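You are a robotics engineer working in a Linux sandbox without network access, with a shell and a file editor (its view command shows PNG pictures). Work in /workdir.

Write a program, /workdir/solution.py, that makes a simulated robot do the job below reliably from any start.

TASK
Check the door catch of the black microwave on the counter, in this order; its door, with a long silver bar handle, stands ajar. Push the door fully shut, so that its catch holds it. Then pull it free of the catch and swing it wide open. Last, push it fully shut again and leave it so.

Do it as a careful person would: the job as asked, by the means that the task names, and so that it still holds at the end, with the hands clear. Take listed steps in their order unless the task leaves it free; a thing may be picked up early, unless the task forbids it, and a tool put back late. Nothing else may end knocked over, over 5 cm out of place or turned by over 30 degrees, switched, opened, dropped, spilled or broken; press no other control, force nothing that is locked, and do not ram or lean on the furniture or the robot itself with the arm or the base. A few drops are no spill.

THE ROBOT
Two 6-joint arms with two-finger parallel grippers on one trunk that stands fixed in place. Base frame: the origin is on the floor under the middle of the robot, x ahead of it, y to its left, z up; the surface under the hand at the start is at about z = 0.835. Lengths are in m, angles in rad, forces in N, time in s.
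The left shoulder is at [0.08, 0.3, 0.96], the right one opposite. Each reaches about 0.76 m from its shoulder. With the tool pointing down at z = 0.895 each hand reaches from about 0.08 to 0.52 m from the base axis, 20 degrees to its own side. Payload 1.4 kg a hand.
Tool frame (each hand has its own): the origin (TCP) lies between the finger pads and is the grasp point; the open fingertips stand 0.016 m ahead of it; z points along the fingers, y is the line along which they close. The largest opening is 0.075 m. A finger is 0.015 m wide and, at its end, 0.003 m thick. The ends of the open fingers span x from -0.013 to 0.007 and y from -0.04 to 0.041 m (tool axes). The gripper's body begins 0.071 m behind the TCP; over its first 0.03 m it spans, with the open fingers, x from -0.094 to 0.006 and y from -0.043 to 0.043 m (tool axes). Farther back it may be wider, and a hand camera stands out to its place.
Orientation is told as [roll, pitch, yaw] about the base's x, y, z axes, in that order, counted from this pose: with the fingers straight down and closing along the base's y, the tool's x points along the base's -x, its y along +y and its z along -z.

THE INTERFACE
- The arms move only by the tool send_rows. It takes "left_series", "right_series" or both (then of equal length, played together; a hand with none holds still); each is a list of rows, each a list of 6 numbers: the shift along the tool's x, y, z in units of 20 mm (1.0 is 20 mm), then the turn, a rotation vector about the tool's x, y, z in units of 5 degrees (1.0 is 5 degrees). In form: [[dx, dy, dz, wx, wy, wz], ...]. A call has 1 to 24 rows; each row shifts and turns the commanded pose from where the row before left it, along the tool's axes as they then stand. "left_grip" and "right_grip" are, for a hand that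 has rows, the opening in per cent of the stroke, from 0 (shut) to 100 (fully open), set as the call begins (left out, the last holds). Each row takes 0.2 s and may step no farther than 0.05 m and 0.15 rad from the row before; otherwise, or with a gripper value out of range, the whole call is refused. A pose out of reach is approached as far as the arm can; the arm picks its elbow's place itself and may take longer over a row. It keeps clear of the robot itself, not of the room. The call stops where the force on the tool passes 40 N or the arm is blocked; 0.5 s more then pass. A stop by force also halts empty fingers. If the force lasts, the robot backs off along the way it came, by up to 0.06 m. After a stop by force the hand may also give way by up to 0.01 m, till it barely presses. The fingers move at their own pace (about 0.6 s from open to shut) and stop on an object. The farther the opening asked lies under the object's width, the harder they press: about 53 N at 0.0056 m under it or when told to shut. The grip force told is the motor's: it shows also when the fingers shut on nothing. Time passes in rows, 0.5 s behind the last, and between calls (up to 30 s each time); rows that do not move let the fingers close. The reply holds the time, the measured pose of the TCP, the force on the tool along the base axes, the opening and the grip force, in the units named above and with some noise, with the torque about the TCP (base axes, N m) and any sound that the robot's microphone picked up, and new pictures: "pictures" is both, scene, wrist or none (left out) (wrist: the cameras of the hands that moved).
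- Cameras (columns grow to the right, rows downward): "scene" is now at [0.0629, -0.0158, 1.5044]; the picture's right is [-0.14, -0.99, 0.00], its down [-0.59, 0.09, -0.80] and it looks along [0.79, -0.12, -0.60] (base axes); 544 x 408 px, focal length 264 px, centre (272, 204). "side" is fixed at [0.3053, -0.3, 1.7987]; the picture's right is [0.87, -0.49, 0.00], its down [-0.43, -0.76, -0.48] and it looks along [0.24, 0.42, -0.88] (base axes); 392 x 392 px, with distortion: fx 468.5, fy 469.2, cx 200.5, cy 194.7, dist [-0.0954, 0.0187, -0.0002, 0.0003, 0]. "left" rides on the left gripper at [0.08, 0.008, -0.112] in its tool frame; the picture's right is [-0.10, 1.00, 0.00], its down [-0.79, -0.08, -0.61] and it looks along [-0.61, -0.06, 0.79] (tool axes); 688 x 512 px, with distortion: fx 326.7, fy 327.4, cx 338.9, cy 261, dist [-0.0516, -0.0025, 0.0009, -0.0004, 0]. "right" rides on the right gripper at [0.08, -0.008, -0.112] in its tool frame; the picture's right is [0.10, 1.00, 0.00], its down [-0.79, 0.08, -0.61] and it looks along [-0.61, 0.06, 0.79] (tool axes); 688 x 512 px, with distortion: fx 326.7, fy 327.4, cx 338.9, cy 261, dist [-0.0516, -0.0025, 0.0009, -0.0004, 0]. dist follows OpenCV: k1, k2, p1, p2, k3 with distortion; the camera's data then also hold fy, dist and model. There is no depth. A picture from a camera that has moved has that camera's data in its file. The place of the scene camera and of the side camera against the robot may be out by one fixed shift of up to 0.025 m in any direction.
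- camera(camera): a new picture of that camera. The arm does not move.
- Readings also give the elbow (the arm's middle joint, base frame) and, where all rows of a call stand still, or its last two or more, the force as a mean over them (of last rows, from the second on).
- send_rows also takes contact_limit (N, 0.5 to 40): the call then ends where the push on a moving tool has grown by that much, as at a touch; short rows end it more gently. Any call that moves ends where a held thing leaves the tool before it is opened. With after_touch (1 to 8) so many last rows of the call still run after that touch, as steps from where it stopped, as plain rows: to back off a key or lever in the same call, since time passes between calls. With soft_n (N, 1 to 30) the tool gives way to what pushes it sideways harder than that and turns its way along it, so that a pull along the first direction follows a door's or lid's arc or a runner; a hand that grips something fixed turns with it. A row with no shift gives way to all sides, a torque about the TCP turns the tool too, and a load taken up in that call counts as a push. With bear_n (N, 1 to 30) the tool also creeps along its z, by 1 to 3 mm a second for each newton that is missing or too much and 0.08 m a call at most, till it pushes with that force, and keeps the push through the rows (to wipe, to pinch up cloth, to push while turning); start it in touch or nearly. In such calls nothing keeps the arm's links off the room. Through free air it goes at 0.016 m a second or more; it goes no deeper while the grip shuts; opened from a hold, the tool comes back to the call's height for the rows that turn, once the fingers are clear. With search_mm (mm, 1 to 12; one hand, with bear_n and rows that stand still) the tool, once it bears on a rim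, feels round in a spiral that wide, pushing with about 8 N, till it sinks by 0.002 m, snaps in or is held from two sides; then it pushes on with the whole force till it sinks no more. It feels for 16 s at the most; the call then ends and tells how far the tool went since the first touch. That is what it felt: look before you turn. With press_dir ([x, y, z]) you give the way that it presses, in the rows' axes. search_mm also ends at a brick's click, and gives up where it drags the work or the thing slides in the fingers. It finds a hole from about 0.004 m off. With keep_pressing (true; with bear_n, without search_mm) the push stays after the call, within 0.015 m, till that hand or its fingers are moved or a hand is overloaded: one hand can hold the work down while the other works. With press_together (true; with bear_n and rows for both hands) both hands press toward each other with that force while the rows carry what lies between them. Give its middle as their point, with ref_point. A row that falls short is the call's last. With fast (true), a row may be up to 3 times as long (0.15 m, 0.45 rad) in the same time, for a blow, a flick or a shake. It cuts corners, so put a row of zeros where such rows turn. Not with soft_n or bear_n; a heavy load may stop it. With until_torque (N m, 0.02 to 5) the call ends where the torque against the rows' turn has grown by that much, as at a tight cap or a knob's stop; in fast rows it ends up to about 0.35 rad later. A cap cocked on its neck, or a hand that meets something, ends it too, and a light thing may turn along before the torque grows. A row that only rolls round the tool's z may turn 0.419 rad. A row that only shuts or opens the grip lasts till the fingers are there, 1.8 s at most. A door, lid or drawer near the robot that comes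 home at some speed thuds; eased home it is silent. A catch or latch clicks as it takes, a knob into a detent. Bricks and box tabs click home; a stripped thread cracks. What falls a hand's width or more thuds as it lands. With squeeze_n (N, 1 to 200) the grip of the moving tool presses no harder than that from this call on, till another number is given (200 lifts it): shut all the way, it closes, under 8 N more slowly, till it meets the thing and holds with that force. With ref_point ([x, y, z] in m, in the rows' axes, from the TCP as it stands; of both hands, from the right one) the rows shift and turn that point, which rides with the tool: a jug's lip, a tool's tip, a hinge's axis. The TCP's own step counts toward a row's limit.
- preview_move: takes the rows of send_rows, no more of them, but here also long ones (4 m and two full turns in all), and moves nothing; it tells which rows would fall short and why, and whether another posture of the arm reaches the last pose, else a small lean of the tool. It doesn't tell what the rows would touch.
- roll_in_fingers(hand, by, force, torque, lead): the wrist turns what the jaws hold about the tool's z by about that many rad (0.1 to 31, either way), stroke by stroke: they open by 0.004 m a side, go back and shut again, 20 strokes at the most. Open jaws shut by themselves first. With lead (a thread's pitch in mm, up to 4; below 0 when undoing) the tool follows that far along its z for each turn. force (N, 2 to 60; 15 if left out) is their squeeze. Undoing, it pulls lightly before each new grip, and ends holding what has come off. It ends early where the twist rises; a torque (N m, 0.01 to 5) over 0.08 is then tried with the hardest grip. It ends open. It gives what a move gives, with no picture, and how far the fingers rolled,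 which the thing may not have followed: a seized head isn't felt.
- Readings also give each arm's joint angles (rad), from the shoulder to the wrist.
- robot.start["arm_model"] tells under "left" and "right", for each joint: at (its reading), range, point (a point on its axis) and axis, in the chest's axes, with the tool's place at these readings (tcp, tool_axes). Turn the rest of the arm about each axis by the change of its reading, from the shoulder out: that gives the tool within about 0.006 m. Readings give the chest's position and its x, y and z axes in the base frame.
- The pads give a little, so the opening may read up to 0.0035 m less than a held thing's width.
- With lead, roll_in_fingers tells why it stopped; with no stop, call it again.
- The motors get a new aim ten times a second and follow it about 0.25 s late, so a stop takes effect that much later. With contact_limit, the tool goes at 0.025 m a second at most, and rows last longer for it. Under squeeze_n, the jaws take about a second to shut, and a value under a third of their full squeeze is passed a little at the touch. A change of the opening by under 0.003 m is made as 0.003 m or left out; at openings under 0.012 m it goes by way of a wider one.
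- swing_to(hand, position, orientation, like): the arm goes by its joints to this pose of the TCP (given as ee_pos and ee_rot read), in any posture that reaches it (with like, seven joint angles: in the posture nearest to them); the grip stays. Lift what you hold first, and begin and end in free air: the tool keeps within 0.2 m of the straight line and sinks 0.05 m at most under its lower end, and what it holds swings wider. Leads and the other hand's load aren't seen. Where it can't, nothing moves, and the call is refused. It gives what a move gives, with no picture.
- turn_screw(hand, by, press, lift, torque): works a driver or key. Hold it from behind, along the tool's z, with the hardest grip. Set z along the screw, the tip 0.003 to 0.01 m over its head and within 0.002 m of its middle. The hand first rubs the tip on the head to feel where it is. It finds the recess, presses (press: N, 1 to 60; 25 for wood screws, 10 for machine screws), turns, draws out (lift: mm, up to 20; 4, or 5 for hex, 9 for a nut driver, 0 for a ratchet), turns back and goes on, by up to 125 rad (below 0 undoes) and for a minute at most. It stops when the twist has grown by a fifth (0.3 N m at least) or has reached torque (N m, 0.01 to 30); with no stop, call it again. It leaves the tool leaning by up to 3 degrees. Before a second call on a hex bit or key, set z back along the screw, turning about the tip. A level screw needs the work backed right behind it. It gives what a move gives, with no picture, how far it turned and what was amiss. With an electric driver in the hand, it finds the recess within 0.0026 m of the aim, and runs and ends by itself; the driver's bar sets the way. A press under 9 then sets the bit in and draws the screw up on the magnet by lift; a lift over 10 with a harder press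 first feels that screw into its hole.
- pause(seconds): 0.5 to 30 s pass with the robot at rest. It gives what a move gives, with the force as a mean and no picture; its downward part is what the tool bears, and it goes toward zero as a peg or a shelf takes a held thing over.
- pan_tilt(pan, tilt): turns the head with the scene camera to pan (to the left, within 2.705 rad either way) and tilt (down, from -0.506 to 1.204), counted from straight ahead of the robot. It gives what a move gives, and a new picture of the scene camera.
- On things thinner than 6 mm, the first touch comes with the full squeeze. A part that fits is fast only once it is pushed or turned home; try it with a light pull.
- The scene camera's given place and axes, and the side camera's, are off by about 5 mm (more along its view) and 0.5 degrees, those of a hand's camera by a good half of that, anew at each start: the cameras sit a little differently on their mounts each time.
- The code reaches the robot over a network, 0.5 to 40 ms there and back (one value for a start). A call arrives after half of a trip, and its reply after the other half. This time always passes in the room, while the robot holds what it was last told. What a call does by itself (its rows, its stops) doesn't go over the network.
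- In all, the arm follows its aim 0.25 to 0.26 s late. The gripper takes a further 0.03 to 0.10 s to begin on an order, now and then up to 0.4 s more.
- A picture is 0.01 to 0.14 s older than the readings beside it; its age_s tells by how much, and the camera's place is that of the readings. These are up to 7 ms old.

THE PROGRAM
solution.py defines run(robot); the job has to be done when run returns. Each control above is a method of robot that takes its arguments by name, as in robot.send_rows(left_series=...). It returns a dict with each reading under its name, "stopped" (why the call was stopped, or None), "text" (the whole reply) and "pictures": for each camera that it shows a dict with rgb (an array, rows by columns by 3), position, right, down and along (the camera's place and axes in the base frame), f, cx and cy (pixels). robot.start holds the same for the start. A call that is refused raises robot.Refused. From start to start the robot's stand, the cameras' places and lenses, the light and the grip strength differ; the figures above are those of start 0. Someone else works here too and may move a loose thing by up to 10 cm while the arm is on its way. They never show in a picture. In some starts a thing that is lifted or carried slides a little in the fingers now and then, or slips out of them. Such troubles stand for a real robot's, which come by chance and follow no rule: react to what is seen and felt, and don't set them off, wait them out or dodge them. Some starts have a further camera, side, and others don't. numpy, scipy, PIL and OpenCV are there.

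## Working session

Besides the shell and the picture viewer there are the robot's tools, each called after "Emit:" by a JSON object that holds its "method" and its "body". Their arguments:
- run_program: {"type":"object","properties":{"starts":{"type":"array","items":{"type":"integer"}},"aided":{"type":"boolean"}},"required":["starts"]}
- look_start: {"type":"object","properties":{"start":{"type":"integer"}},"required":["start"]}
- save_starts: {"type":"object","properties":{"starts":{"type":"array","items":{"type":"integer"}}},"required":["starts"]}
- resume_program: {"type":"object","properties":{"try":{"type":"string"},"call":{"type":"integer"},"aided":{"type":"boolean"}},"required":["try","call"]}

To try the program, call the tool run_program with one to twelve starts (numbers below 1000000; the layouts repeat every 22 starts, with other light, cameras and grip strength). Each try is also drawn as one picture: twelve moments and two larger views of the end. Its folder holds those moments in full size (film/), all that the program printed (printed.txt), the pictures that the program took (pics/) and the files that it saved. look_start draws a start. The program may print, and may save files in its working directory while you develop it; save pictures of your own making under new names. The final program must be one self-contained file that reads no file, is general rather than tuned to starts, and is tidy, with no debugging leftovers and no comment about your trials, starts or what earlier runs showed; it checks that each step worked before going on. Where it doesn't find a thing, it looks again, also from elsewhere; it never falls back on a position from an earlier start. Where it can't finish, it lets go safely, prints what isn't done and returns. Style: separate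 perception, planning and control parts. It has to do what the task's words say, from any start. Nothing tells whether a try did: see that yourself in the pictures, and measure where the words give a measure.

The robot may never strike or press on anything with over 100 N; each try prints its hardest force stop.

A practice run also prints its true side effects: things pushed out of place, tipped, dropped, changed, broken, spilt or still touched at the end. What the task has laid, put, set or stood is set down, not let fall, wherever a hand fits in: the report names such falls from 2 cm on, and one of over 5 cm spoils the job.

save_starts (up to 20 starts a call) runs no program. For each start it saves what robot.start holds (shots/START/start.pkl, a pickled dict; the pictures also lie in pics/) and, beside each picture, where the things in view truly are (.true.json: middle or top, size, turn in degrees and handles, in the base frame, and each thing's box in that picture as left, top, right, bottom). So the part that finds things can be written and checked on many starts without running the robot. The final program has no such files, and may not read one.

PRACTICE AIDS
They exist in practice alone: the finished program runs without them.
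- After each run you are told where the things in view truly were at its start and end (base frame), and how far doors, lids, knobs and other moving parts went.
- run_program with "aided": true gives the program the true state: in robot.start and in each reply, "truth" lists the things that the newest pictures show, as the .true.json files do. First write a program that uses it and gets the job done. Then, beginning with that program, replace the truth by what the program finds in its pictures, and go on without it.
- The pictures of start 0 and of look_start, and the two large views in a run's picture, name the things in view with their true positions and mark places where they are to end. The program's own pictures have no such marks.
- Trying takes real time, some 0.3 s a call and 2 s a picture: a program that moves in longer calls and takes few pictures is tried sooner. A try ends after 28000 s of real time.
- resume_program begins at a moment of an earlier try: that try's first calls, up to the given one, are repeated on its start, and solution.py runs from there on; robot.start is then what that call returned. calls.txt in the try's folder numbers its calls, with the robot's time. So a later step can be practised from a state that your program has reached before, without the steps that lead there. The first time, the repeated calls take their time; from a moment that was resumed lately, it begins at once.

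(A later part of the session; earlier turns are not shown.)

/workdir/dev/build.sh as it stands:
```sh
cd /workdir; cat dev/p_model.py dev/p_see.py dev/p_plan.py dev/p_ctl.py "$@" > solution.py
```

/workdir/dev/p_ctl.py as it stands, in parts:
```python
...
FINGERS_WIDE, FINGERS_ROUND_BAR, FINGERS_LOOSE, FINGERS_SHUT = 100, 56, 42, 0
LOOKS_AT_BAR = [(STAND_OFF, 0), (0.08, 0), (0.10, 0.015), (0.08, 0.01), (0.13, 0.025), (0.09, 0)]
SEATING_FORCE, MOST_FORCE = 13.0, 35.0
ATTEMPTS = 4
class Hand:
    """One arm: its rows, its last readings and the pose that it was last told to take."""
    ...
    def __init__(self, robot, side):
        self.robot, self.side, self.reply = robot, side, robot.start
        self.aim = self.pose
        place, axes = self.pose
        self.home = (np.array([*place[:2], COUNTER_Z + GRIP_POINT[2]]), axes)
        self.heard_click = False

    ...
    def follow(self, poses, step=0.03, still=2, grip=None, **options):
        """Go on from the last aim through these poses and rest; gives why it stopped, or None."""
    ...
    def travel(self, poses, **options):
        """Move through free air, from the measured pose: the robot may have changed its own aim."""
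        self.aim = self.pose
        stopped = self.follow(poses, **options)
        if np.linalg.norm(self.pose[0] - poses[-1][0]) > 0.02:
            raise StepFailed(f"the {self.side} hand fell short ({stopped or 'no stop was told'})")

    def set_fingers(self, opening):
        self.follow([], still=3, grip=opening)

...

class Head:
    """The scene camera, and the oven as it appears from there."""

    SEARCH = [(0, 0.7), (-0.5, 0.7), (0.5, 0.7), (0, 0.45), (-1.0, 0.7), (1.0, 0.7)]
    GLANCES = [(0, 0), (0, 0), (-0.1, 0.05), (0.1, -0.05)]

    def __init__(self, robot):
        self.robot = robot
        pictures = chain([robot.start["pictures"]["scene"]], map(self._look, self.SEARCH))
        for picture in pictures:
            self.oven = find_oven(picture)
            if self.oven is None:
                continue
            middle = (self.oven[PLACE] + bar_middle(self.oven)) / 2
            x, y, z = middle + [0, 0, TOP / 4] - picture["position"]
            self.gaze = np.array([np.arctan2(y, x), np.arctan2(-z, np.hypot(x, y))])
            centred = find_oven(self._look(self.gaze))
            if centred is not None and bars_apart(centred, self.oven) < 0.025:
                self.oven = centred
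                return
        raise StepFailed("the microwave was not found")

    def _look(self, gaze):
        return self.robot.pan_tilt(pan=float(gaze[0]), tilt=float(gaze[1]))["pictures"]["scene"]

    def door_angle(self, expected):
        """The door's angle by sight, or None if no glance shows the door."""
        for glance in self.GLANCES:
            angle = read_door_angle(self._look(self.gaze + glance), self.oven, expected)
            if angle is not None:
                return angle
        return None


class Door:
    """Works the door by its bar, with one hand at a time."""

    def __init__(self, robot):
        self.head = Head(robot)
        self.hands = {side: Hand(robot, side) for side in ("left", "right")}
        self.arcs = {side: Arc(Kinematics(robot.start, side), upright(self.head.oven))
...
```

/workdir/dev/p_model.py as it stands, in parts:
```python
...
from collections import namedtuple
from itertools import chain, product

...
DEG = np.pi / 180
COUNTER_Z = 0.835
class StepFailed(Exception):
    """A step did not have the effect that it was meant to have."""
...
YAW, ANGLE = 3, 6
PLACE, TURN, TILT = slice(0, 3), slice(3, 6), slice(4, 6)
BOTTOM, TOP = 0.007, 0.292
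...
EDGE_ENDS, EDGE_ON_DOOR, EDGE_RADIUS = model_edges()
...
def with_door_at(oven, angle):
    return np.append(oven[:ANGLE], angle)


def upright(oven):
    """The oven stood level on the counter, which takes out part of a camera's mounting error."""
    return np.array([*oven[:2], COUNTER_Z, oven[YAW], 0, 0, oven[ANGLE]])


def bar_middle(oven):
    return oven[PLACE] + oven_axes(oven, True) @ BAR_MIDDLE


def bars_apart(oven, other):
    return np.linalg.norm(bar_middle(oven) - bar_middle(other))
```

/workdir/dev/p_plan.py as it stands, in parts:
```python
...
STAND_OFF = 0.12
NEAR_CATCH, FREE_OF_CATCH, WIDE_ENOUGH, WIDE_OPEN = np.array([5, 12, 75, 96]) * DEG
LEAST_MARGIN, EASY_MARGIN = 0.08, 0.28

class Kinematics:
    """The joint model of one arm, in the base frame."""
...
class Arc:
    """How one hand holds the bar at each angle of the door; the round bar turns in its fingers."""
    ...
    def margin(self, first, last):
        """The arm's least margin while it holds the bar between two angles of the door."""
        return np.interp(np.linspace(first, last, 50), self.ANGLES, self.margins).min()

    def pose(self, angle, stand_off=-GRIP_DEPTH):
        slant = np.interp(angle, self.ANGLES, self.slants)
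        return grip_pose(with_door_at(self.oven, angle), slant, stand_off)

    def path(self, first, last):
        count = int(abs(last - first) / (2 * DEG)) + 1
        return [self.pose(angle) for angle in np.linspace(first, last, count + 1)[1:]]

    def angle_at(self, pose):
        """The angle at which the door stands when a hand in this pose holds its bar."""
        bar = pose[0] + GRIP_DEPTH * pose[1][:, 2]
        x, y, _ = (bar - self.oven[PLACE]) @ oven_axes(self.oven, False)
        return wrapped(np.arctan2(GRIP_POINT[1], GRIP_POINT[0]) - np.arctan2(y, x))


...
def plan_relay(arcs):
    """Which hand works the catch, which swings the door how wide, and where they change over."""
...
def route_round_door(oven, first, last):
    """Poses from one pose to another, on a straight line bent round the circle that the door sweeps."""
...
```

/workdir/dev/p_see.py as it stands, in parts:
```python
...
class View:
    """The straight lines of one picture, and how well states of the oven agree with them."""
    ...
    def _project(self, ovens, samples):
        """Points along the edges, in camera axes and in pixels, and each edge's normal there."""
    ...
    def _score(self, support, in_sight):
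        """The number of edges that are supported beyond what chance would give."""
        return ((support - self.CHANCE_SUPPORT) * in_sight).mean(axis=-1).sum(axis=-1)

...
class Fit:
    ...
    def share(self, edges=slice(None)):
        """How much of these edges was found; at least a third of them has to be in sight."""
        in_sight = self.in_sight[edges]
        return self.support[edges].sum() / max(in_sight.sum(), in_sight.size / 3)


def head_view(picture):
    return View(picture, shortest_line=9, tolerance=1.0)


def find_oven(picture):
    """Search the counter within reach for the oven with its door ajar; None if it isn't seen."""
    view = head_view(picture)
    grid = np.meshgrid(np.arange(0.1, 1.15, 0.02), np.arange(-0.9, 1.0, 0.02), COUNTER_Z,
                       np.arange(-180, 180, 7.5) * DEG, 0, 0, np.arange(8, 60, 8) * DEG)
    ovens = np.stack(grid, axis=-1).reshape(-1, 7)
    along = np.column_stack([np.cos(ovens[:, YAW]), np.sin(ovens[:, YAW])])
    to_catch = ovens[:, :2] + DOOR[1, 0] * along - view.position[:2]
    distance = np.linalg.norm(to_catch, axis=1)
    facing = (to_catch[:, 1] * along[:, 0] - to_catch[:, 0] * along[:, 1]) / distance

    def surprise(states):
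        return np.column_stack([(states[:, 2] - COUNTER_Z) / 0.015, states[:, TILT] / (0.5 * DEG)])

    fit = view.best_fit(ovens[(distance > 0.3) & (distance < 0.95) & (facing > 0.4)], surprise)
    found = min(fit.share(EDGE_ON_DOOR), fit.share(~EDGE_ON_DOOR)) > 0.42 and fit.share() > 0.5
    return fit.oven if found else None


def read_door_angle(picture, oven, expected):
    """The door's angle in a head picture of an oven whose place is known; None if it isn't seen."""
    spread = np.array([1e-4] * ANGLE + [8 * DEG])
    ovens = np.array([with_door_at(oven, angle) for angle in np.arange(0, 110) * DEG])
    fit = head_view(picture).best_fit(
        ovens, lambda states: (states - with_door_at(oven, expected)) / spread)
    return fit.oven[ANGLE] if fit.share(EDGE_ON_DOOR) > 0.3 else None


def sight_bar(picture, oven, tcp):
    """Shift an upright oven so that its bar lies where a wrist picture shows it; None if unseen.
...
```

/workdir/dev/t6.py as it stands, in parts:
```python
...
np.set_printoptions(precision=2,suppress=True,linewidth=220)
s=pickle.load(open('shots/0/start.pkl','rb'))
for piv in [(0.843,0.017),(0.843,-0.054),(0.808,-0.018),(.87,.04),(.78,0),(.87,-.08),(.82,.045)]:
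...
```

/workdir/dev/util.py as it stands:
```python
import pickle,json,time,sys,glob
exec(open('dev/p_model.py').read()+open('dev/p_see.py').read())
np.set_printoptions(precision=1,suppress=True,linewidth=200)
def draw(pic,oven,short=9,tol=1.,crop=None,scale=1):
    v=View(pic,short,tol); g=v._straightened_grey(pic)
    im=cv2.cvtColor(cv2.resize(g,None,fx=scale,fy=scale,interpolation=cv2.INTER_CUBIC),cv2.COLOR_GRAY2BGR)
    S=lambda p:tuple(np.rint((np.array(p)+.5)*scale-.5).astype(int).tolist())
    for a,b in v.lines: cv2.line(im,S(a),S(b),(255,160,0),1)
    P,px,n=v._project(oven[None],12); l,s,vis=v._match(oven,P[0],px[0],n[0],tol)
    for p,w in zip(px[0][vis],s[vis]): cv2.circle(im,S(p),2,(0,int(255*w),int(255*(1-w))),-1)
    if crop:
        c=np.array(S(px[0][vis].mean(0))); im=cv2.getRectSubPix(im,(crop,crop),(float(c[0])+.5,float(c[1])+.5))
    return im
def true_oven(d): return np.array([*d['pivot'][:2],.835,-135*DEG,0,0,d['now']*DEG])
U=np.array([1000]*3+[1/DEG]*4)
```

Emit:
{"method": "save_starts", "body": {"starts": [40,41,42,43,44,45,46,47,48,49,50,51,52,53,54,55,56,57,58,59]}}

```text
shots/40: start.pkl, pics/000_scene.true.json, pics/000_right.true.json, pics/000_left.true.json, pics/000_side.true.json
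shots/41: start.pkl, pics/000_scene.true.json, pics/000_right.true.json, pics/000_left.true.json, pics/000_side.true.json
shots/42: start.pkl, pics/000_scene.true.json, pics/000_right.true.json, pics/000_left.true.json, pics/000_side.true.json
shots/43: start.pkl, pics/000_scene.true.json, pics/000_right.true.json, pics/000_left.true.json, pics/000_side.true.json
shots/44: start.pkl, pics/000_scene.true.json, pics/000_right.true.json, pics/000_left.true.json, pics/000_side.true.json
shots/45: start.pkl, pics/000_scene.true.json, pics/000_right.true.json, pics/000_left.true.json, pics/000_side.true.json
shots/46: start.pkl, pics/000_scene.true.json, pics/000_right.true.json, pics/000_left.true.json, pics/000_side.true.json
shots/47: start.pkl, pics/000_scene.true.json, pics/000_right.true.json, pics/000_left.true.json, pics/000_side.true.json
shots/48: start.pkl, pics/000_scene.true.json, pics/000_right.true.json, pics/000_left.true.json, pics/000_side.true.json
shots/49: start.pkl, pics/000_scene.true.json, pics/000_right.true.json, pics/000_left.true.json, pics/000_side.true.json
shots/50: start.pkl, pics/000_scene.true.json, pics/000_right.true.json, pics/000_left.true.json, pics/000_side.true.json
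shots/51: start.pkl, pics/000_scene.true.json, pics/000_right.true.json, pics/000_left.true.json, pics/000_side.true.json
shots/52: start.pkl, pics/000_scene.true.json, pics/000_right.true.json, pics/000_left.true.json, pics/000_side.true.json
shots/53: start.pkl, pics/000_scene.true.json, pics/000_right.true.json, pics/000_left.true.json, pics/000_side.true.json
shots/54: start.pkl, pics/000_scene.true.json, pics/000_right.true.json, pics/000_left.true.json, pics/000_side.true.json
shots/55: start.pkl, pics/000_scene.true.json, pics/000_right.true.json, pics/000_left.true.json, pics/000_side.true.json
shots/56: start.pkl, pics/000_scene.true.json, pics/000_right.true.json, pics/000_left.true.json, pics/000_side.true.json
shots/57: start.pkl, pics/000_scene.true.json, pics/000_right.true.json, pics/000_left.true.json, pics/000_side.true.json
shots/58: start.pkl, pics/000_scene.true.json, pics/000_right.true.json, pics/000_left.true.json, pics/000_side.true.json
shots/59: start.pkl, pics/000_scene.true.json, pics/000_right.true.json, pics/000_left.true.json, pics/000_side.true.json
```

Emit:
{"method": "save_starts", "body": {"starts": [60,61,62,63,64,65,66,67,68,69,70,71,72,73,74,75,76,77,78,79]}}

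```text
shots/60: start.pkl, pics/000_scene.true.json, pics/000_right.true.json, pics/000_left.true.json, pics/000_side.true.json
shots/61: start.pkl, pics/000_scene.true.json, pics/000_right.true.json, pics/000_left.true.json, pics/000_side.true.json
shots/62: start.pkl, pics/000_scene.true.json, pics/000_right.true.json, pics/000_left.true.json, pics/000_side.true.json
shots/63: start.pkl, pics/000_scene.true.json, pics/000_right.true.json, pics/000_left.true.json, pics/000_side.true.json
shots/64: start.pkl, pics/000_scene.true.json, pics/000_right.true.json, pics/000_left.true.json, pics/000_side.true.json
shots/65: start.pkl, pics/000_scene.true.json, pics/000_right.true.json, pics/000_left.true.json, pics/000_side.true.json
shots/66: start.pkl, pics/000_scene.true.json, pics/000_right.true.json, pics/000_left.true.json, pics/000_side.true.json
shots/67: start.pkl, pics/000_scene.true.json, pics/000_right.true.json, pics/000_left.true.json, pics/000_side.true.json
shots/68: start.pkl, pics/000_scene.true.json, pics/000_right.true.json, pics/000_left.true.json, pics/000_side.true.json
shots/69: start.pkl, pics/000_scene.true.json, pics/000_right.true.json, pics/000_left.true.json, pics/000_side.true.json
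shots/70: start.pkl, pics/000_scene.true.json, pics/000_right.true.json, pics/000_left.true.json, pics/000_side.true.json
shots/71: start.pkl, pics/000_scene.true.json, pics/000_right.true.json, pics/000_left.true.json, pics/000_side.true.json
shots/72: start.pkl, pics/000_scene.true.json, pics/000_right.true.json, pics/000_left.true.json, pics/000_side.true.json
shots/73: start.pkl, pics/000_scene.true.json, pics/000_right.true.json, pics/000_left.true.json, pics/000_side.true.json
shots/74: start.pkl, pics/000_scene.true.json, pics/000_right.true.json, pics/000_left.true.json, pics/000_side.true.json
shots/75: start.pkl, pics/000_scene.true.json, pics/000_right.true.json, pics/000_left.true.json, pics/000_side.true.json
shots/76: start.pkl, pics/000_scene.true.json, pics/000_right.true.json, pics/000_left.true.json, pics/000_side.true.json
shots/77: start.pkl, pics/000_scene.true.json, pics/000_right.true.json, pics/000_left.true.json, pics/000_side.true.json
shots/78: start.pkl, pics/000_scene.true.json, pics/000_right.true.json, pics/000_left.true.json, pics/000_side.true.json
shots/79: start.pkl, pics/000_scene.true.json, pics/000_right.true.json, pics/000_left.true.json, pics/000_side.true.json
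```

```bash
cd /workdir && nproc && ls shots/41 shots/41/pics && cat shots/41/pics/000_scene.true.json | head -c 900
```

```text
2
shots/41:
pics
start.pkl

shots/41/pics:
000_left.json
000_left.png
000_left.true.json
000_right.json
000_right.png
000_right.true.json
000_scene.json
000_scene.png
000_scene.true.json
000_side.json
000_side.png
000_side.true.json
{"time_s": 0.0, "things": [{"name": "microwave door", "centre": [0.651, -0.09, 0.991], "handles": [[0.497, -0.091, 0.991]], "moves": "turns", "axis": [0.0, 0.0, -1.0], "pivot": [0.808, -0.018, 0.985], "now": 25.0, "shut_open": [0.0, 100.0], "box": [242, 118, 312, 257]}, {"name": "microwave timer dial", "centre": [0.514, -0.293, 0.943], "handles": [[0.514, -0.293, 0.943]], "moves": "turns", "axis": [0.71, -0.71, 0.0], "pivot": [0.524, -0.302, 0.943], "now": -0.0, "shut_open": [0.0, 300.0], "box": [341, 216, 357, 233]}, {"name": "microwave power dial", "centre": [0.514, -0.293, 1.051], "handles": [[0.514, -0.293, 1.051]], "moves": "turns", "axis": [0.71, -0.71, 0.0], "pivot": [0.524, -0.302, 1.051], "now": 180.0, "shut_open": [0.0, 180.0], "box": [349, 186, 367, 205]}, {"name": "top tool drawer", "centre": [0.491, -0.491, 0.592], "handles": [[0.326, -0.326, 0.618]], "moves": "slides", "axi
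```

```bash
cd /workdir && cat > dev/t7.py <<'E'
import os; os.environ['OMP_NUM_THREADS']='1'; os.environ['OPENBLAS_NUM_THREADS']='1'
exec(open('dev/util.py').read())
from multiprocessing import Pool
last={}
_bf=View.best_fit
def b(self,*a,**k):
    f=_bf(self,*a,**k); last['f']=f; return f
View.best_fit=b
def quality(p):
    g=np.asarray(p['rgb'],np.float32).mean(2)
    hp=g-cv2.GaussianBlur(g,(0,0),1); noise=np.percentile(np.abs(hp),30)/.385
    e=lambda s:np.percentile(np.abs(cv2.GaussianBlur(g,(0,0),s)-cv2.GaussianBlur(g,(0,0),2*s)),99)
    return [g.mean(),noise,e(.6)/e(2)]
def one(n):
    s=pickle.load(open(f'shots/{n}/start.pkl','rb'))
    d=[t for t in json.load(open(f'shots/{n}/pics/000_scene.true.json'))['things'] if t['name']=='microwave door'][0]
    o=find_oven(s['pictures']['scene']); f=last['f']
    return n,o is not None,(f.oven-true_oven(d))*U,[f.share(),f.share(EDGE_ON_DOOR),f.share(~EDGE_ON_DOOR)],[quality(s['pictures'][c]) for c in('scene','left','right')],d['pivot'],d['now']
if __name__=='__main__':
    R=Pool(2).map(one,range(80)); pickle.dump(R,open('dev/r7.pkl','wb'))
    np.set_printoptions(precision=2)
    print('not found',[r[0] for r in R if not r[1]]); E=np.array([r[2] for r in R]); print('max err',np.abs(E).max(0),'sd',E.std(0),'mean',E.mean(0))
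    S=np.array([r[3] for r in R]); print('min shares',S.min(0),S.argmin(0), np.sort(S[:,0])[:6],np.argsort(S[:,0])[:6],np.sort(S[:,1])[:6],np.argsort(S[:,1])[:6])
    print({(tuple(r[5]),r[6]) for r in R})
    Q=np.array([r[4] for r in R])
    for i,c in enumerate(('scene','left','right')):
        for j,k in enumerate(('mean','noise','sharp')):
            o=np.argsort(Q[:,i,j]); print(c,k,o[:4],Q[o[:4],i,j],'...',o[-4:],Q[o[-4:],i,j])
    o=np.argsort(-np.linalg.norm(E[:,:2],axis=1))[:6]; print(o,E[o])
E
time python dev/t7.py
```

```text
not found []
max err [18.44 23.46 13.79  1.26  0.48  0.54  0.83] sd [8.03 7.71 5.54 0.43 0.17 0.19 0.25] mean [-0.61  1.96 -1.34  0.04  0.02 -0.02  0.03]
min shares [0.57 0.44 0.68] [61 56 61] [0.57 0.57 0.57 0.6  0.6  0.6 ] [61 56 21 75 43 39] [0.44 0.46 0.47 0.47 0.49 0.49] [56 21 78 43 34 36]
{((0.843, 0.017, 0.985), 25.0), ((0.808, -0.018, 0.985), 25.0), ((0.843, -0.054, 0.985), 25.0)}
scene mean [67 18 20 15] [50.22 51.   53.37 54.06] ... [35 33 30 47] [75.75 78.73 80.99 95.5 ]
scene noise [34 65 54 75] [0.97 0.98 1.02 1.03] ... [33 72 57 22] [2.75 2.76 2.85 2.87]
scene sharp [ 4 75 70 14] [0.65 0.65 0.69 0.73] ... [33 69 13 55] [1.2  1.2  1.25 1.28]
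left mean [71 68 42 65] [48.2  48.36 48.58 49.4 ] ... [63  3 35 26] [76.49 79.5  82.05 83.44]
left noise [42 57 33 15] [0.58 0.61 0.61 0.61] ... [10 32 47 44] [1.84 1.85 1.87 1.9 ]
left sharp [21 71 57 48] [0.37 0.37 0.38 0.38] ... [35 24 50 72] [0.68 0.69 0.7  0.7 ]
right mean [36 29  0 18] [50.84 52.29 54.75 57.31] ... [26 38 35 41] [82.74 82.8  83.58 85.64]
right noise [27 33 49 58] [0.58 0.59 0.61 0.62] ... [ 3  8 14 31] [1.87 1.91 1.91 1.97]
right sharp [11 66 27 60] [0.36 0.37 0.38 0.39] ... [ 5 10  1 26] [0.64 0.65 0.66 0.67]
[74 47 56 60 65  7] [[  1.34  23.46   4.     0.6    0.27   0.03   0.03]
 [ 18.27  12.78   3.35  -0.09  -0.12  -0.44  -0.34]
 [ 18.44 -10.53 -11.2    0.42  -0.15   0.09   0.3 ]
 [-18.08   3.98 -13.79   0.34  -0.03   0.3    0.04]
 [ 11.13 -14.69   1.93  -0.11   0.06  -0.26   0.06]
 [-15.28   8.04  -2.28   0.27   0.11   0.31   0.27]]
real	5m3.953s
user	9m56.364s
sys	0m2.391s
```

```bash
cd /workdir && cat > dev/t8.py <<'E'
import os; os.environ['OMP_NUM_THREADS']='1'; os.environ['OPENBLAS_NUM_THREADS']='1'
exec(open('dev/util.py').read())
from multiprocessing import Pool
last={}
_bf=View.best_fit
def b(self,*a,**k):
    f=_bf(self,*a,**k); last['f']=f; last['s']=self._score(f.support,f.in_sight); return f
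View.best_fit=b
def one(a):
    n,mask=a
    s=pickle.load(open(f'shots/{n}/start.pkl','rb'))
    d=[t for t in json.load(open(f'shots/{n}/pics/000_scene.true.json'))['things'] if t['name']=='microwave door'][0]
    p=dict(s['pictures']['scene']); im=np.array(p['rgb'],np.uint8)
    if mask:
        px=head_view(p)._project(true_oven(d)[None],12)[1].reshape(-1,2); m=np.zeros(im.shape[:2],np.float32)
        cv2.fillConvexPoly(m,cv2.convexHull(px.astype(np.int32)),1); m=cv2.GaussianBlur(cv2.dilate(m,np.ones((31,31))),(0,0),4)[...,None]
        p['rgb']=im*(1-m)+cv2.GaussianBlur(im,(0,0),25)*m
    o=find_oven(p); f=last['f']
    return n,mask,o is not None,(f.oven*U).round(),np.array([f.share(),f.share(EDGE_ON_DOOR),f.share(~EDGE_ON_DOOR),last['s']])
if __name__=='__main__':
    np.set_printoptions(precision=2)
    for r in Pool(2).map(one,[(n,1) for n in (0,1,2,3,13,33,55,69,47,22,57,72,30,35,40,41)]+[(n,0) for n in(56,61,21,78)]): print(*r)
E
time python dev/t8.py
```

```text
0 1 False [ 925. -794.  823.  160.   -1.    1.   21.] [0.37 0.54 0.05 0.35]
1 1 False [458. 523. 830. -34.  -0.   0.   0.] [0.36 0.45 0.19 0.17]
2 1 False [ 796. -803.  837.  144.   -0.    0.   10.] [ 0.29  0.37  0.15 -1.29]
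3 1 False [ 945. -832.  823. -167.   -1.    1.   55.] [0.39 0.46 0.03 0.74]
13 1 False [ 898. -877.  828. -171.   -1.    1.   54.] [ 0.32  0.39  0.12 -0.54]
33 1 False [394. 507. 838. -41.   0.   0.   7.] [ 0.3   0.31  0.26 -0.86]
55 1 False [538. 600. 841. -46.  -0.  -0.   5.] [ 0.33  0.39  0.18 -0.37]
69 1 False [587. 657. 810. -44.   0.   0.   5.] [0.41 0.42 0.39 0.92]
47 1 False [ 1185. -1037.   838.  -181.     0.     0.    41.] [ 0.35  0.36  0.   -0.04]
22 1 False [520. 597. 830. -43.   0.   0.   1.] [ 0.32  0.38  0.19 -0.58]
57 1 False [460. 573. 843. -40.  -0.   0.   4.] [ 0.31  0.26  0.44 -0.6 ]
72 1 False [ 963. -819.  829.  154.   -1.    1.   15.] [0.38 0.52 0.13 0.6 ]
30 1 False [ 765. -751.  842. -179.    0.   -0.   47.] [ 0.29  0.35  0.09 -1.1 ]
35 1 False [614. 673. 819. -32.   0.   0.  14.] [ 0.26  0.32  0.1  -1.62]
40 1 False [ 581.  265.  864. -132.   -0.    0.    3.] [ 0.34  0.38  0.28 -0.11]
41 1 False [523. 610. 816. -43.   0.   0.   2.] [ 0.33  0.32  0.36 -0.32]
56 0 True [ 861.  -65.  824. -135.   -0.    0.   25.] [0.57 0.44 0.79 4.89]
61 0 True [ 801.  -19.  832. -136.   -0.    0.   25.] [0.57 0.5  0.68 4.89]
21 0 True [ 804.  -16.  843. -135.   -0.   -0.   25.] [0.57 0.46 0.75 4.92]
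78 0 True [ 836.  -45.  828. -135.   -0.   -0.   25.] [0.62 0.47 0.86 5.96]
real	1m23.156s
user	2m29.010s
sys	0m1.251s
```

```bash
cd /workdir && cp -r dev /tmp/dev_v1 && python - <<'E'
def sub(p,*pairs):
    s=open(p).read()
    for a,b in pairs:
        assert s.count(a)==1,(p,a,s.count(a))
        s=s.replace(a,b)
    open(p,'w').write(s)
sub('dev/p_see.py',
('''def find_oven(picture):
    """Search the counter within reach for the oven with its door ajar; None if it isn't seen."""
    view = head_view(picture)
    grid = np.meshgrid(np.arange(0.1, 1.15, 0.02), np.arange(-0.9, 1.0, 0.02), COUNTER_Z,
                       np.arange(-180, 180, 7.5) * DEG, 0, 0, np.arange(8, 60, 8) * DEG)
''','''def find_oven(picture, expected):
    """Search the counter for the oven, its door roughly at the expected angle; None if unseen."""
    view = head_view(picture)
    angles = np.unique(np.maximum(expected + np.arange(-24, 25, 8) * DEG, 0))
    grid = np.meshgrid(np.arange(0.1, 1.15, 0.02), np.arange(-0.9, 1.0, 0.02), COUNTER_Z,
                       np.arange(-180, 180, 7.5) * DEG, 0, 0, angles)
'''),
('''    found = min(fit.share(EDGE_ON_DOOR), fit.share(~EDGE_ON_DOOR)) > 0.42 and fit.share() > 0.5
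    return fit.oven if found else None
''','''    return fit.oven if fit.shows_door_and_body(0.48) else None
'''),
('''    return fit.oven[ANGLE] if fit.share(EDGE_ON_DOOR) > 0.3 else None
''','''    return fit.oven[ANGLE] if fit.shows_door_and_body(0.42) else None
'''),
('''        return self.support[edges].sum() / max(in_sight.sum(), in_sight.size / 3)
''','''        return self.support[edges].sum() / max(in_sight.sum(), in_sight.size / 3)

    def shows_door_and_body(self, least_share):
        parts = self.share(EDGE_ON_DOOR), self.share(~EDGE_ON_DOOR)
        return self.share() > least_share and min(parts) > 0.7 * least_share
'''))
sub('dev/p_plan.py',
('''NEAR_CATCH, FREE_OF_CATCH, WIDE_ENOUGH, WIDE_OPEN = np.array([5, 12, 75, 96]) * DEG
''','''FLUSH, NEAR_CATCH, FREE_OF_CATCH = np.array([1.9, 5, 12]) * DEG
AJAR, WIDE_ENOUGH, WIDE_OPEN = np.array([32, 75, 96]) * DEG
'''))
s=open('dev/p_ctl.py').read()
a=s.index('class Head:')
s=s[:a].replace("poses[-1][0]) > 0.02:","poses[-1][0]) > 0.03:").replace('''        self.aim = self.pose
        place, axes = self.pose
''','''        self.kinematics = Kinematics(robot.start, side)
        place, axes = self.aim = self.pose
''')+'''class Head:
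    """The scene camera, and the oven as it appears from there."""

    SEARCH = [(0, 0.7), (-0.5, 0.7), (0.5, 0.7), (0, 0.45), (-1.0, 0.7), (1.0, 0.7)]
    GLANCES = [(0, 0), (-0.06, 0.03), (0.06, -0.03), (0.06, 0.06), (-0.06, -0.06)]

    def __init__(self, robot):
        self.robot = robot
        self.gaze = np.array(robot.start["head pan, tilt"])
        self.oven = None

    def _look(self, gaze):
        return self.robot.pan_tilt(pan=float(gaze[0]), tilt=float(gaze[1]))["pictures"]["scene"]

    def search(self, expected):
        """Look about for the oven, till it is found again when the head is turned straight to it."""
        for gaze in [self.gaze] + self.SEARCH:
            picture = self._look(gaze)
            glimpse = find_oven(picture, expected)
            if glimpse is None:
                continue
            middle = (glimpse[PLACE] + bar_middle(glimpse)) / 2 + [0, 0, TOP / 4]
            x, y, z = middle - picture["position"]
            self.gaze = np.array([np.arctan2(y, x), np.arctan2(-z, np.hypot(x, y))])
            self.oven = find_oven(self._look(self.gaze), expected)
            if self.oven is not None and bars_apart(self.oven, glimpse) < 0.025:
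                return self.oven
        raise StepFailed("the microwave was not found")

    def door_angle(self, expected):
        """The door's angle by sight, or None; an unexpected reading counts once it is seen twice."""
        credible = [expected]
        for glance in self.GLANCES:
            angle = read_door_angle(self._look(self.gaze + glance), self.oven, expected)
            if angle is None:
                continue
            if any(abs(angle - other) < 1.5 * DEG for other in credible):
                return angle
            credible.append(angle)
        return None


class Door:
    """Works the door by its bar, with one hand at a time."""

    def __init__(self, robot):
        self.head = Head(robot)
        self.hands = {side: Hand(robot, side) for side in ("left", "right")}
        self.angle = AJAR
        self.arcs = self.relay = self.hand = self.arc = None
        self.at_bar = False

    def survey(self):
        """Find the oven and plan how the hands share the door's swing."""
        oven = self.head.search(self.angle)
        self.angle = oven[ANGLE]
        self.arcs = {side: Arc(hand.kinematics, upright(oven)) for side, hand in self.hands.items()}
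        self.relay = plan_relay(self.arcs)

    def push_shut(self):
        """Push the door home, stand back, and see that it stays flush with the oven's front."""
        if self.arcs[self.relay.catch_side].margin(0, self.angle) < LEAST_MARGIN:
            self._take_bar(self.relay.swing_side)
            self._carry(self.relay.handover - 4 * DEG)
        self._take_bar(self.relay.catch_side)
        clicked = self._press_home()
        self.withdraw()
        if not self._look() and not clicked:
            raise StepFailed("the catch was not heard and the door was not seen")
        if self.angle > FLUSH:
            raise StepFailed("the catch does not hold the door")

    def pull_wide_open(self):
        """Pull the door out of its catch, swing it wide, let go and see that it stands there."""
        swing_margin = self.arcs[self.relay.swing_side].margin(self.angle, self.relay.wide)
        if self.angle < FREE_OF_CATCH or swing_margin < LEAST_MARGIN:
            self._take_bar(self.relay.catch_side)
            self._carry(max(self.angle, FREE_OF_CATCH), step=0.004)
            self._carry(self.relay.handover)
        self._take_bar(self.relay.swing_side)
        self._carry(self.relay.wide)
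        self._let_go()
        self._look()
        if self.angle < WIDE_ENOUGH:
            raise StepFailed("the door is not wide open")

    def recover(self):
        """Stand back and see where the door is; search again if the oven isn't where it was."""
        self.withdraw()
        if not self._look():
            self.survey()

    def withdraw(self):
        """Let go of the bar, back away from it and bring the hand home."""
        hand = self.hand
        if hand is None:
            return
        if self.at_bar:
            self._let_go()
            place, axes = hand.pose
            hand.travel([(place - STAND_OFF * axes[:, 2], axes)], step=0.012)
            self.at_bar = False
        hand.travel(route_round_door(self.arc.oven, hand.pose, hand.home))
        self.hand = self.arc = None

    def _look(self):
        """Take the door's angle from sight; tells whether the door was seen."""
        angle = self.head.door_angle(self.angle)
        if angle is not None:
            self.angle = angle
        return angle is not None

    def _let_go(self):
        """Take the load off the bar before the fingers open, so that the arm doesn't spring."""
        self.hand.follow([self.hand.pose], step=0.006)
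        self.hand.set_fingers(FINGERS_LOOSE)

    def _take_bar(self, side):
        """Get the bar into this hand, after the other one has left it."""
        hand = self.hands[side]
        if self.hand not in (hand, None):
            self.withdraw()
            self._look()
        self.hand, self.arc = hand, self.arcs[side]
        if not self.at_bar:
            self._approach()
        hand.set_fingers(FINGERS_SHUT)
        if not hand.holds_bar:
            raise StepFailed(f"the {side} hand missed the bar")

    def _approach(self):
        """Bring the open fingers from home to either side of the bar."""
        hand, arc = self.hand, self.arc
        route = route_round_door(arc.oven, hand.home, arc.pose(self.angle, STAND_OFF))
        hand.travel([hand.home] + route, grip=FINGERS_WIDE)
        self._line_up()
        hand.travel([arc.pose(self.angle, 0.05)], step=0.012, grip=FINGERS_ROUND_BAR)
        self.at_bar = True
        hand.travel([arc.pose(self.angle, 0.03), arc.pose(self.angle)], step=0.005, contact_limit=20)

    def _line_up(self):
        """Look at the bar from one place after another till two sightings agree."""
        hand, arc, sightings = self.hand, self.arc, []
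        for stand_off, rise in LOOKS_AT_BAR:
            place, axes = arc.pose(self.angle, stand_off)
            hand.follow([(place + [0, 0, rise], axes)], step=0.012)
            oven = sight_bar(hand.picture(), with_door_at(arc.oven, self.angle), hand.pose[0])
            if oven is None:
                continue
            arc.oven = oven
            if any(bars_apart(oven, earlier) < 0.007 for earlier in sightings):
                return
            sightings.append(oven)
        raise StepFailed(f"the {hand.side} hand's camera did not show the bar clearly")

    def _carry(self, goal, step=0.012):
        """Move the held bar along the door's arc, and check that the door came along."""
        hand, arc = self.hand, self.arc
        stopped = hand.follow(arc.path(arc.angle_at(hand.aim), goal), step=step)
        self.angle = arc.angle_at(hand.pose)
        if not hand.holds_bar:
            raise StepFailed(f"the bar slipped out of the {hand.side} hand")
        if abs(self.angle - goal) > 8 * DEG:
            raise StepFailed(f"the door did not come along ({stopped or 'no stop was told'})")

    def _press_home(self):
        """Ease the door onto its catch and press on till it is seated; tells whether it clicked."""
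        hand, arc = self.hand, self.arc
        hand.heard_click = False
        self._carry(min(self.angle, NEAR_CATCH))
        for angle in np.arange(arc.angle_at(hand.aim) - DEG, -12 * DEG, -DEG):
            stopped = hand.follow([arc.pose(angle)])
            enough = SEATING_FORCE if hand.heard_click else MOST_FORCE
            if stopped or hand.force > enough or not hand.holds_bar:
                break
        self.angle = 0.0 if hand.heard_click else max(arc.angle_at(hand.pose), 0.0)
        return hand.heard_click


def attempt(robot, door, step):
    """Do a step; after a failure, stand back, see where the door is and try again."""
    for attempts_left in reversed(range(ATTEMPTS)):
        try:
            return step()
        except (StepFailed, robot.Refused) as trouble:
            if not attempts_left:
                raise
            print(f"Trying again: {trouble}.")
            door.recover()


def run(robot):
    door = Door(robot)
    steps = [("push the door shut", door.push_shut),
             ("pull it wide open", door.pull_wide_open),
             ("push it shut again", door.push_shut)]
    try:
        door.survey()
        while steps:
            attempt(robot, door, steps[0][1])
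            print(f"Done: {steps.pop(0)[0]} (door at {door.angle / DEG:.1f} degrees).")
    except (StepFailed, robot.Refused) as trouble:
        print(f"Not done: {'; '.join(name for name, _ in steps)}. Reason: {trouble}.")
        try:
            door.withdraw()
        except (StepFailed, robot.Refused) as further:
            print(f"The hand is not back home: {further}.")
'''
open('dev/p_ctl.py','w').write(s)
sub('dev/p_model.py',("from itertools import chain, product","from itertools import product"))
import pickle
print([k for k in pickle.load(open('shots/0/start.pkl','rb'))])
E
cat >> dev/p_dbg.py <<'E'
_tb=Door._take_bar;_N=[0]
def _tb2(self,side):
    _tb(self,side)
    _N[0]+=1; cv2.imwrite(f'grip{_N[0]}.jpg',np.array(self.hand.picture()['rgb'],np.uint8)[...,::-1])
Door._take_bar=_tb2
E
sh dev/build.sh dev/p_dbg.py; python -m pyflakes solution.py 2>/dev/null | head; grep -n "set_fingers" -A2 dev/p_ctl.py | head -8; grep -i "grip" runs/007_start3/calls.txt | head -5 | cut -c1-250
```

```text
['stopped', 'text', 'time', 'left_ee_pos', 'left_ee_rot', 'left_ft_force', 'left_torque', 'left_grip_width', 'left_grip_force', 'left_joint angles', 'left_elbow', 'right_ee_pos', 'right_ee_rot', 'right_ft_force', 'right_torque', 'right_grip_width', 'right_grip_force', 'right_joint angles', 'right_elbow', 'chest position', 'chest axes', 'head pan, tilt', 'pictures', 'arm_model']
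63:    def set_fingers(self, opening):
64-        self.follow([], still=3, grip=opening)
65-
--
185:        self.hand.set_fingers(FINGERS_LOOSE)
186-
187-    def _take_bar(self, side):
--
```

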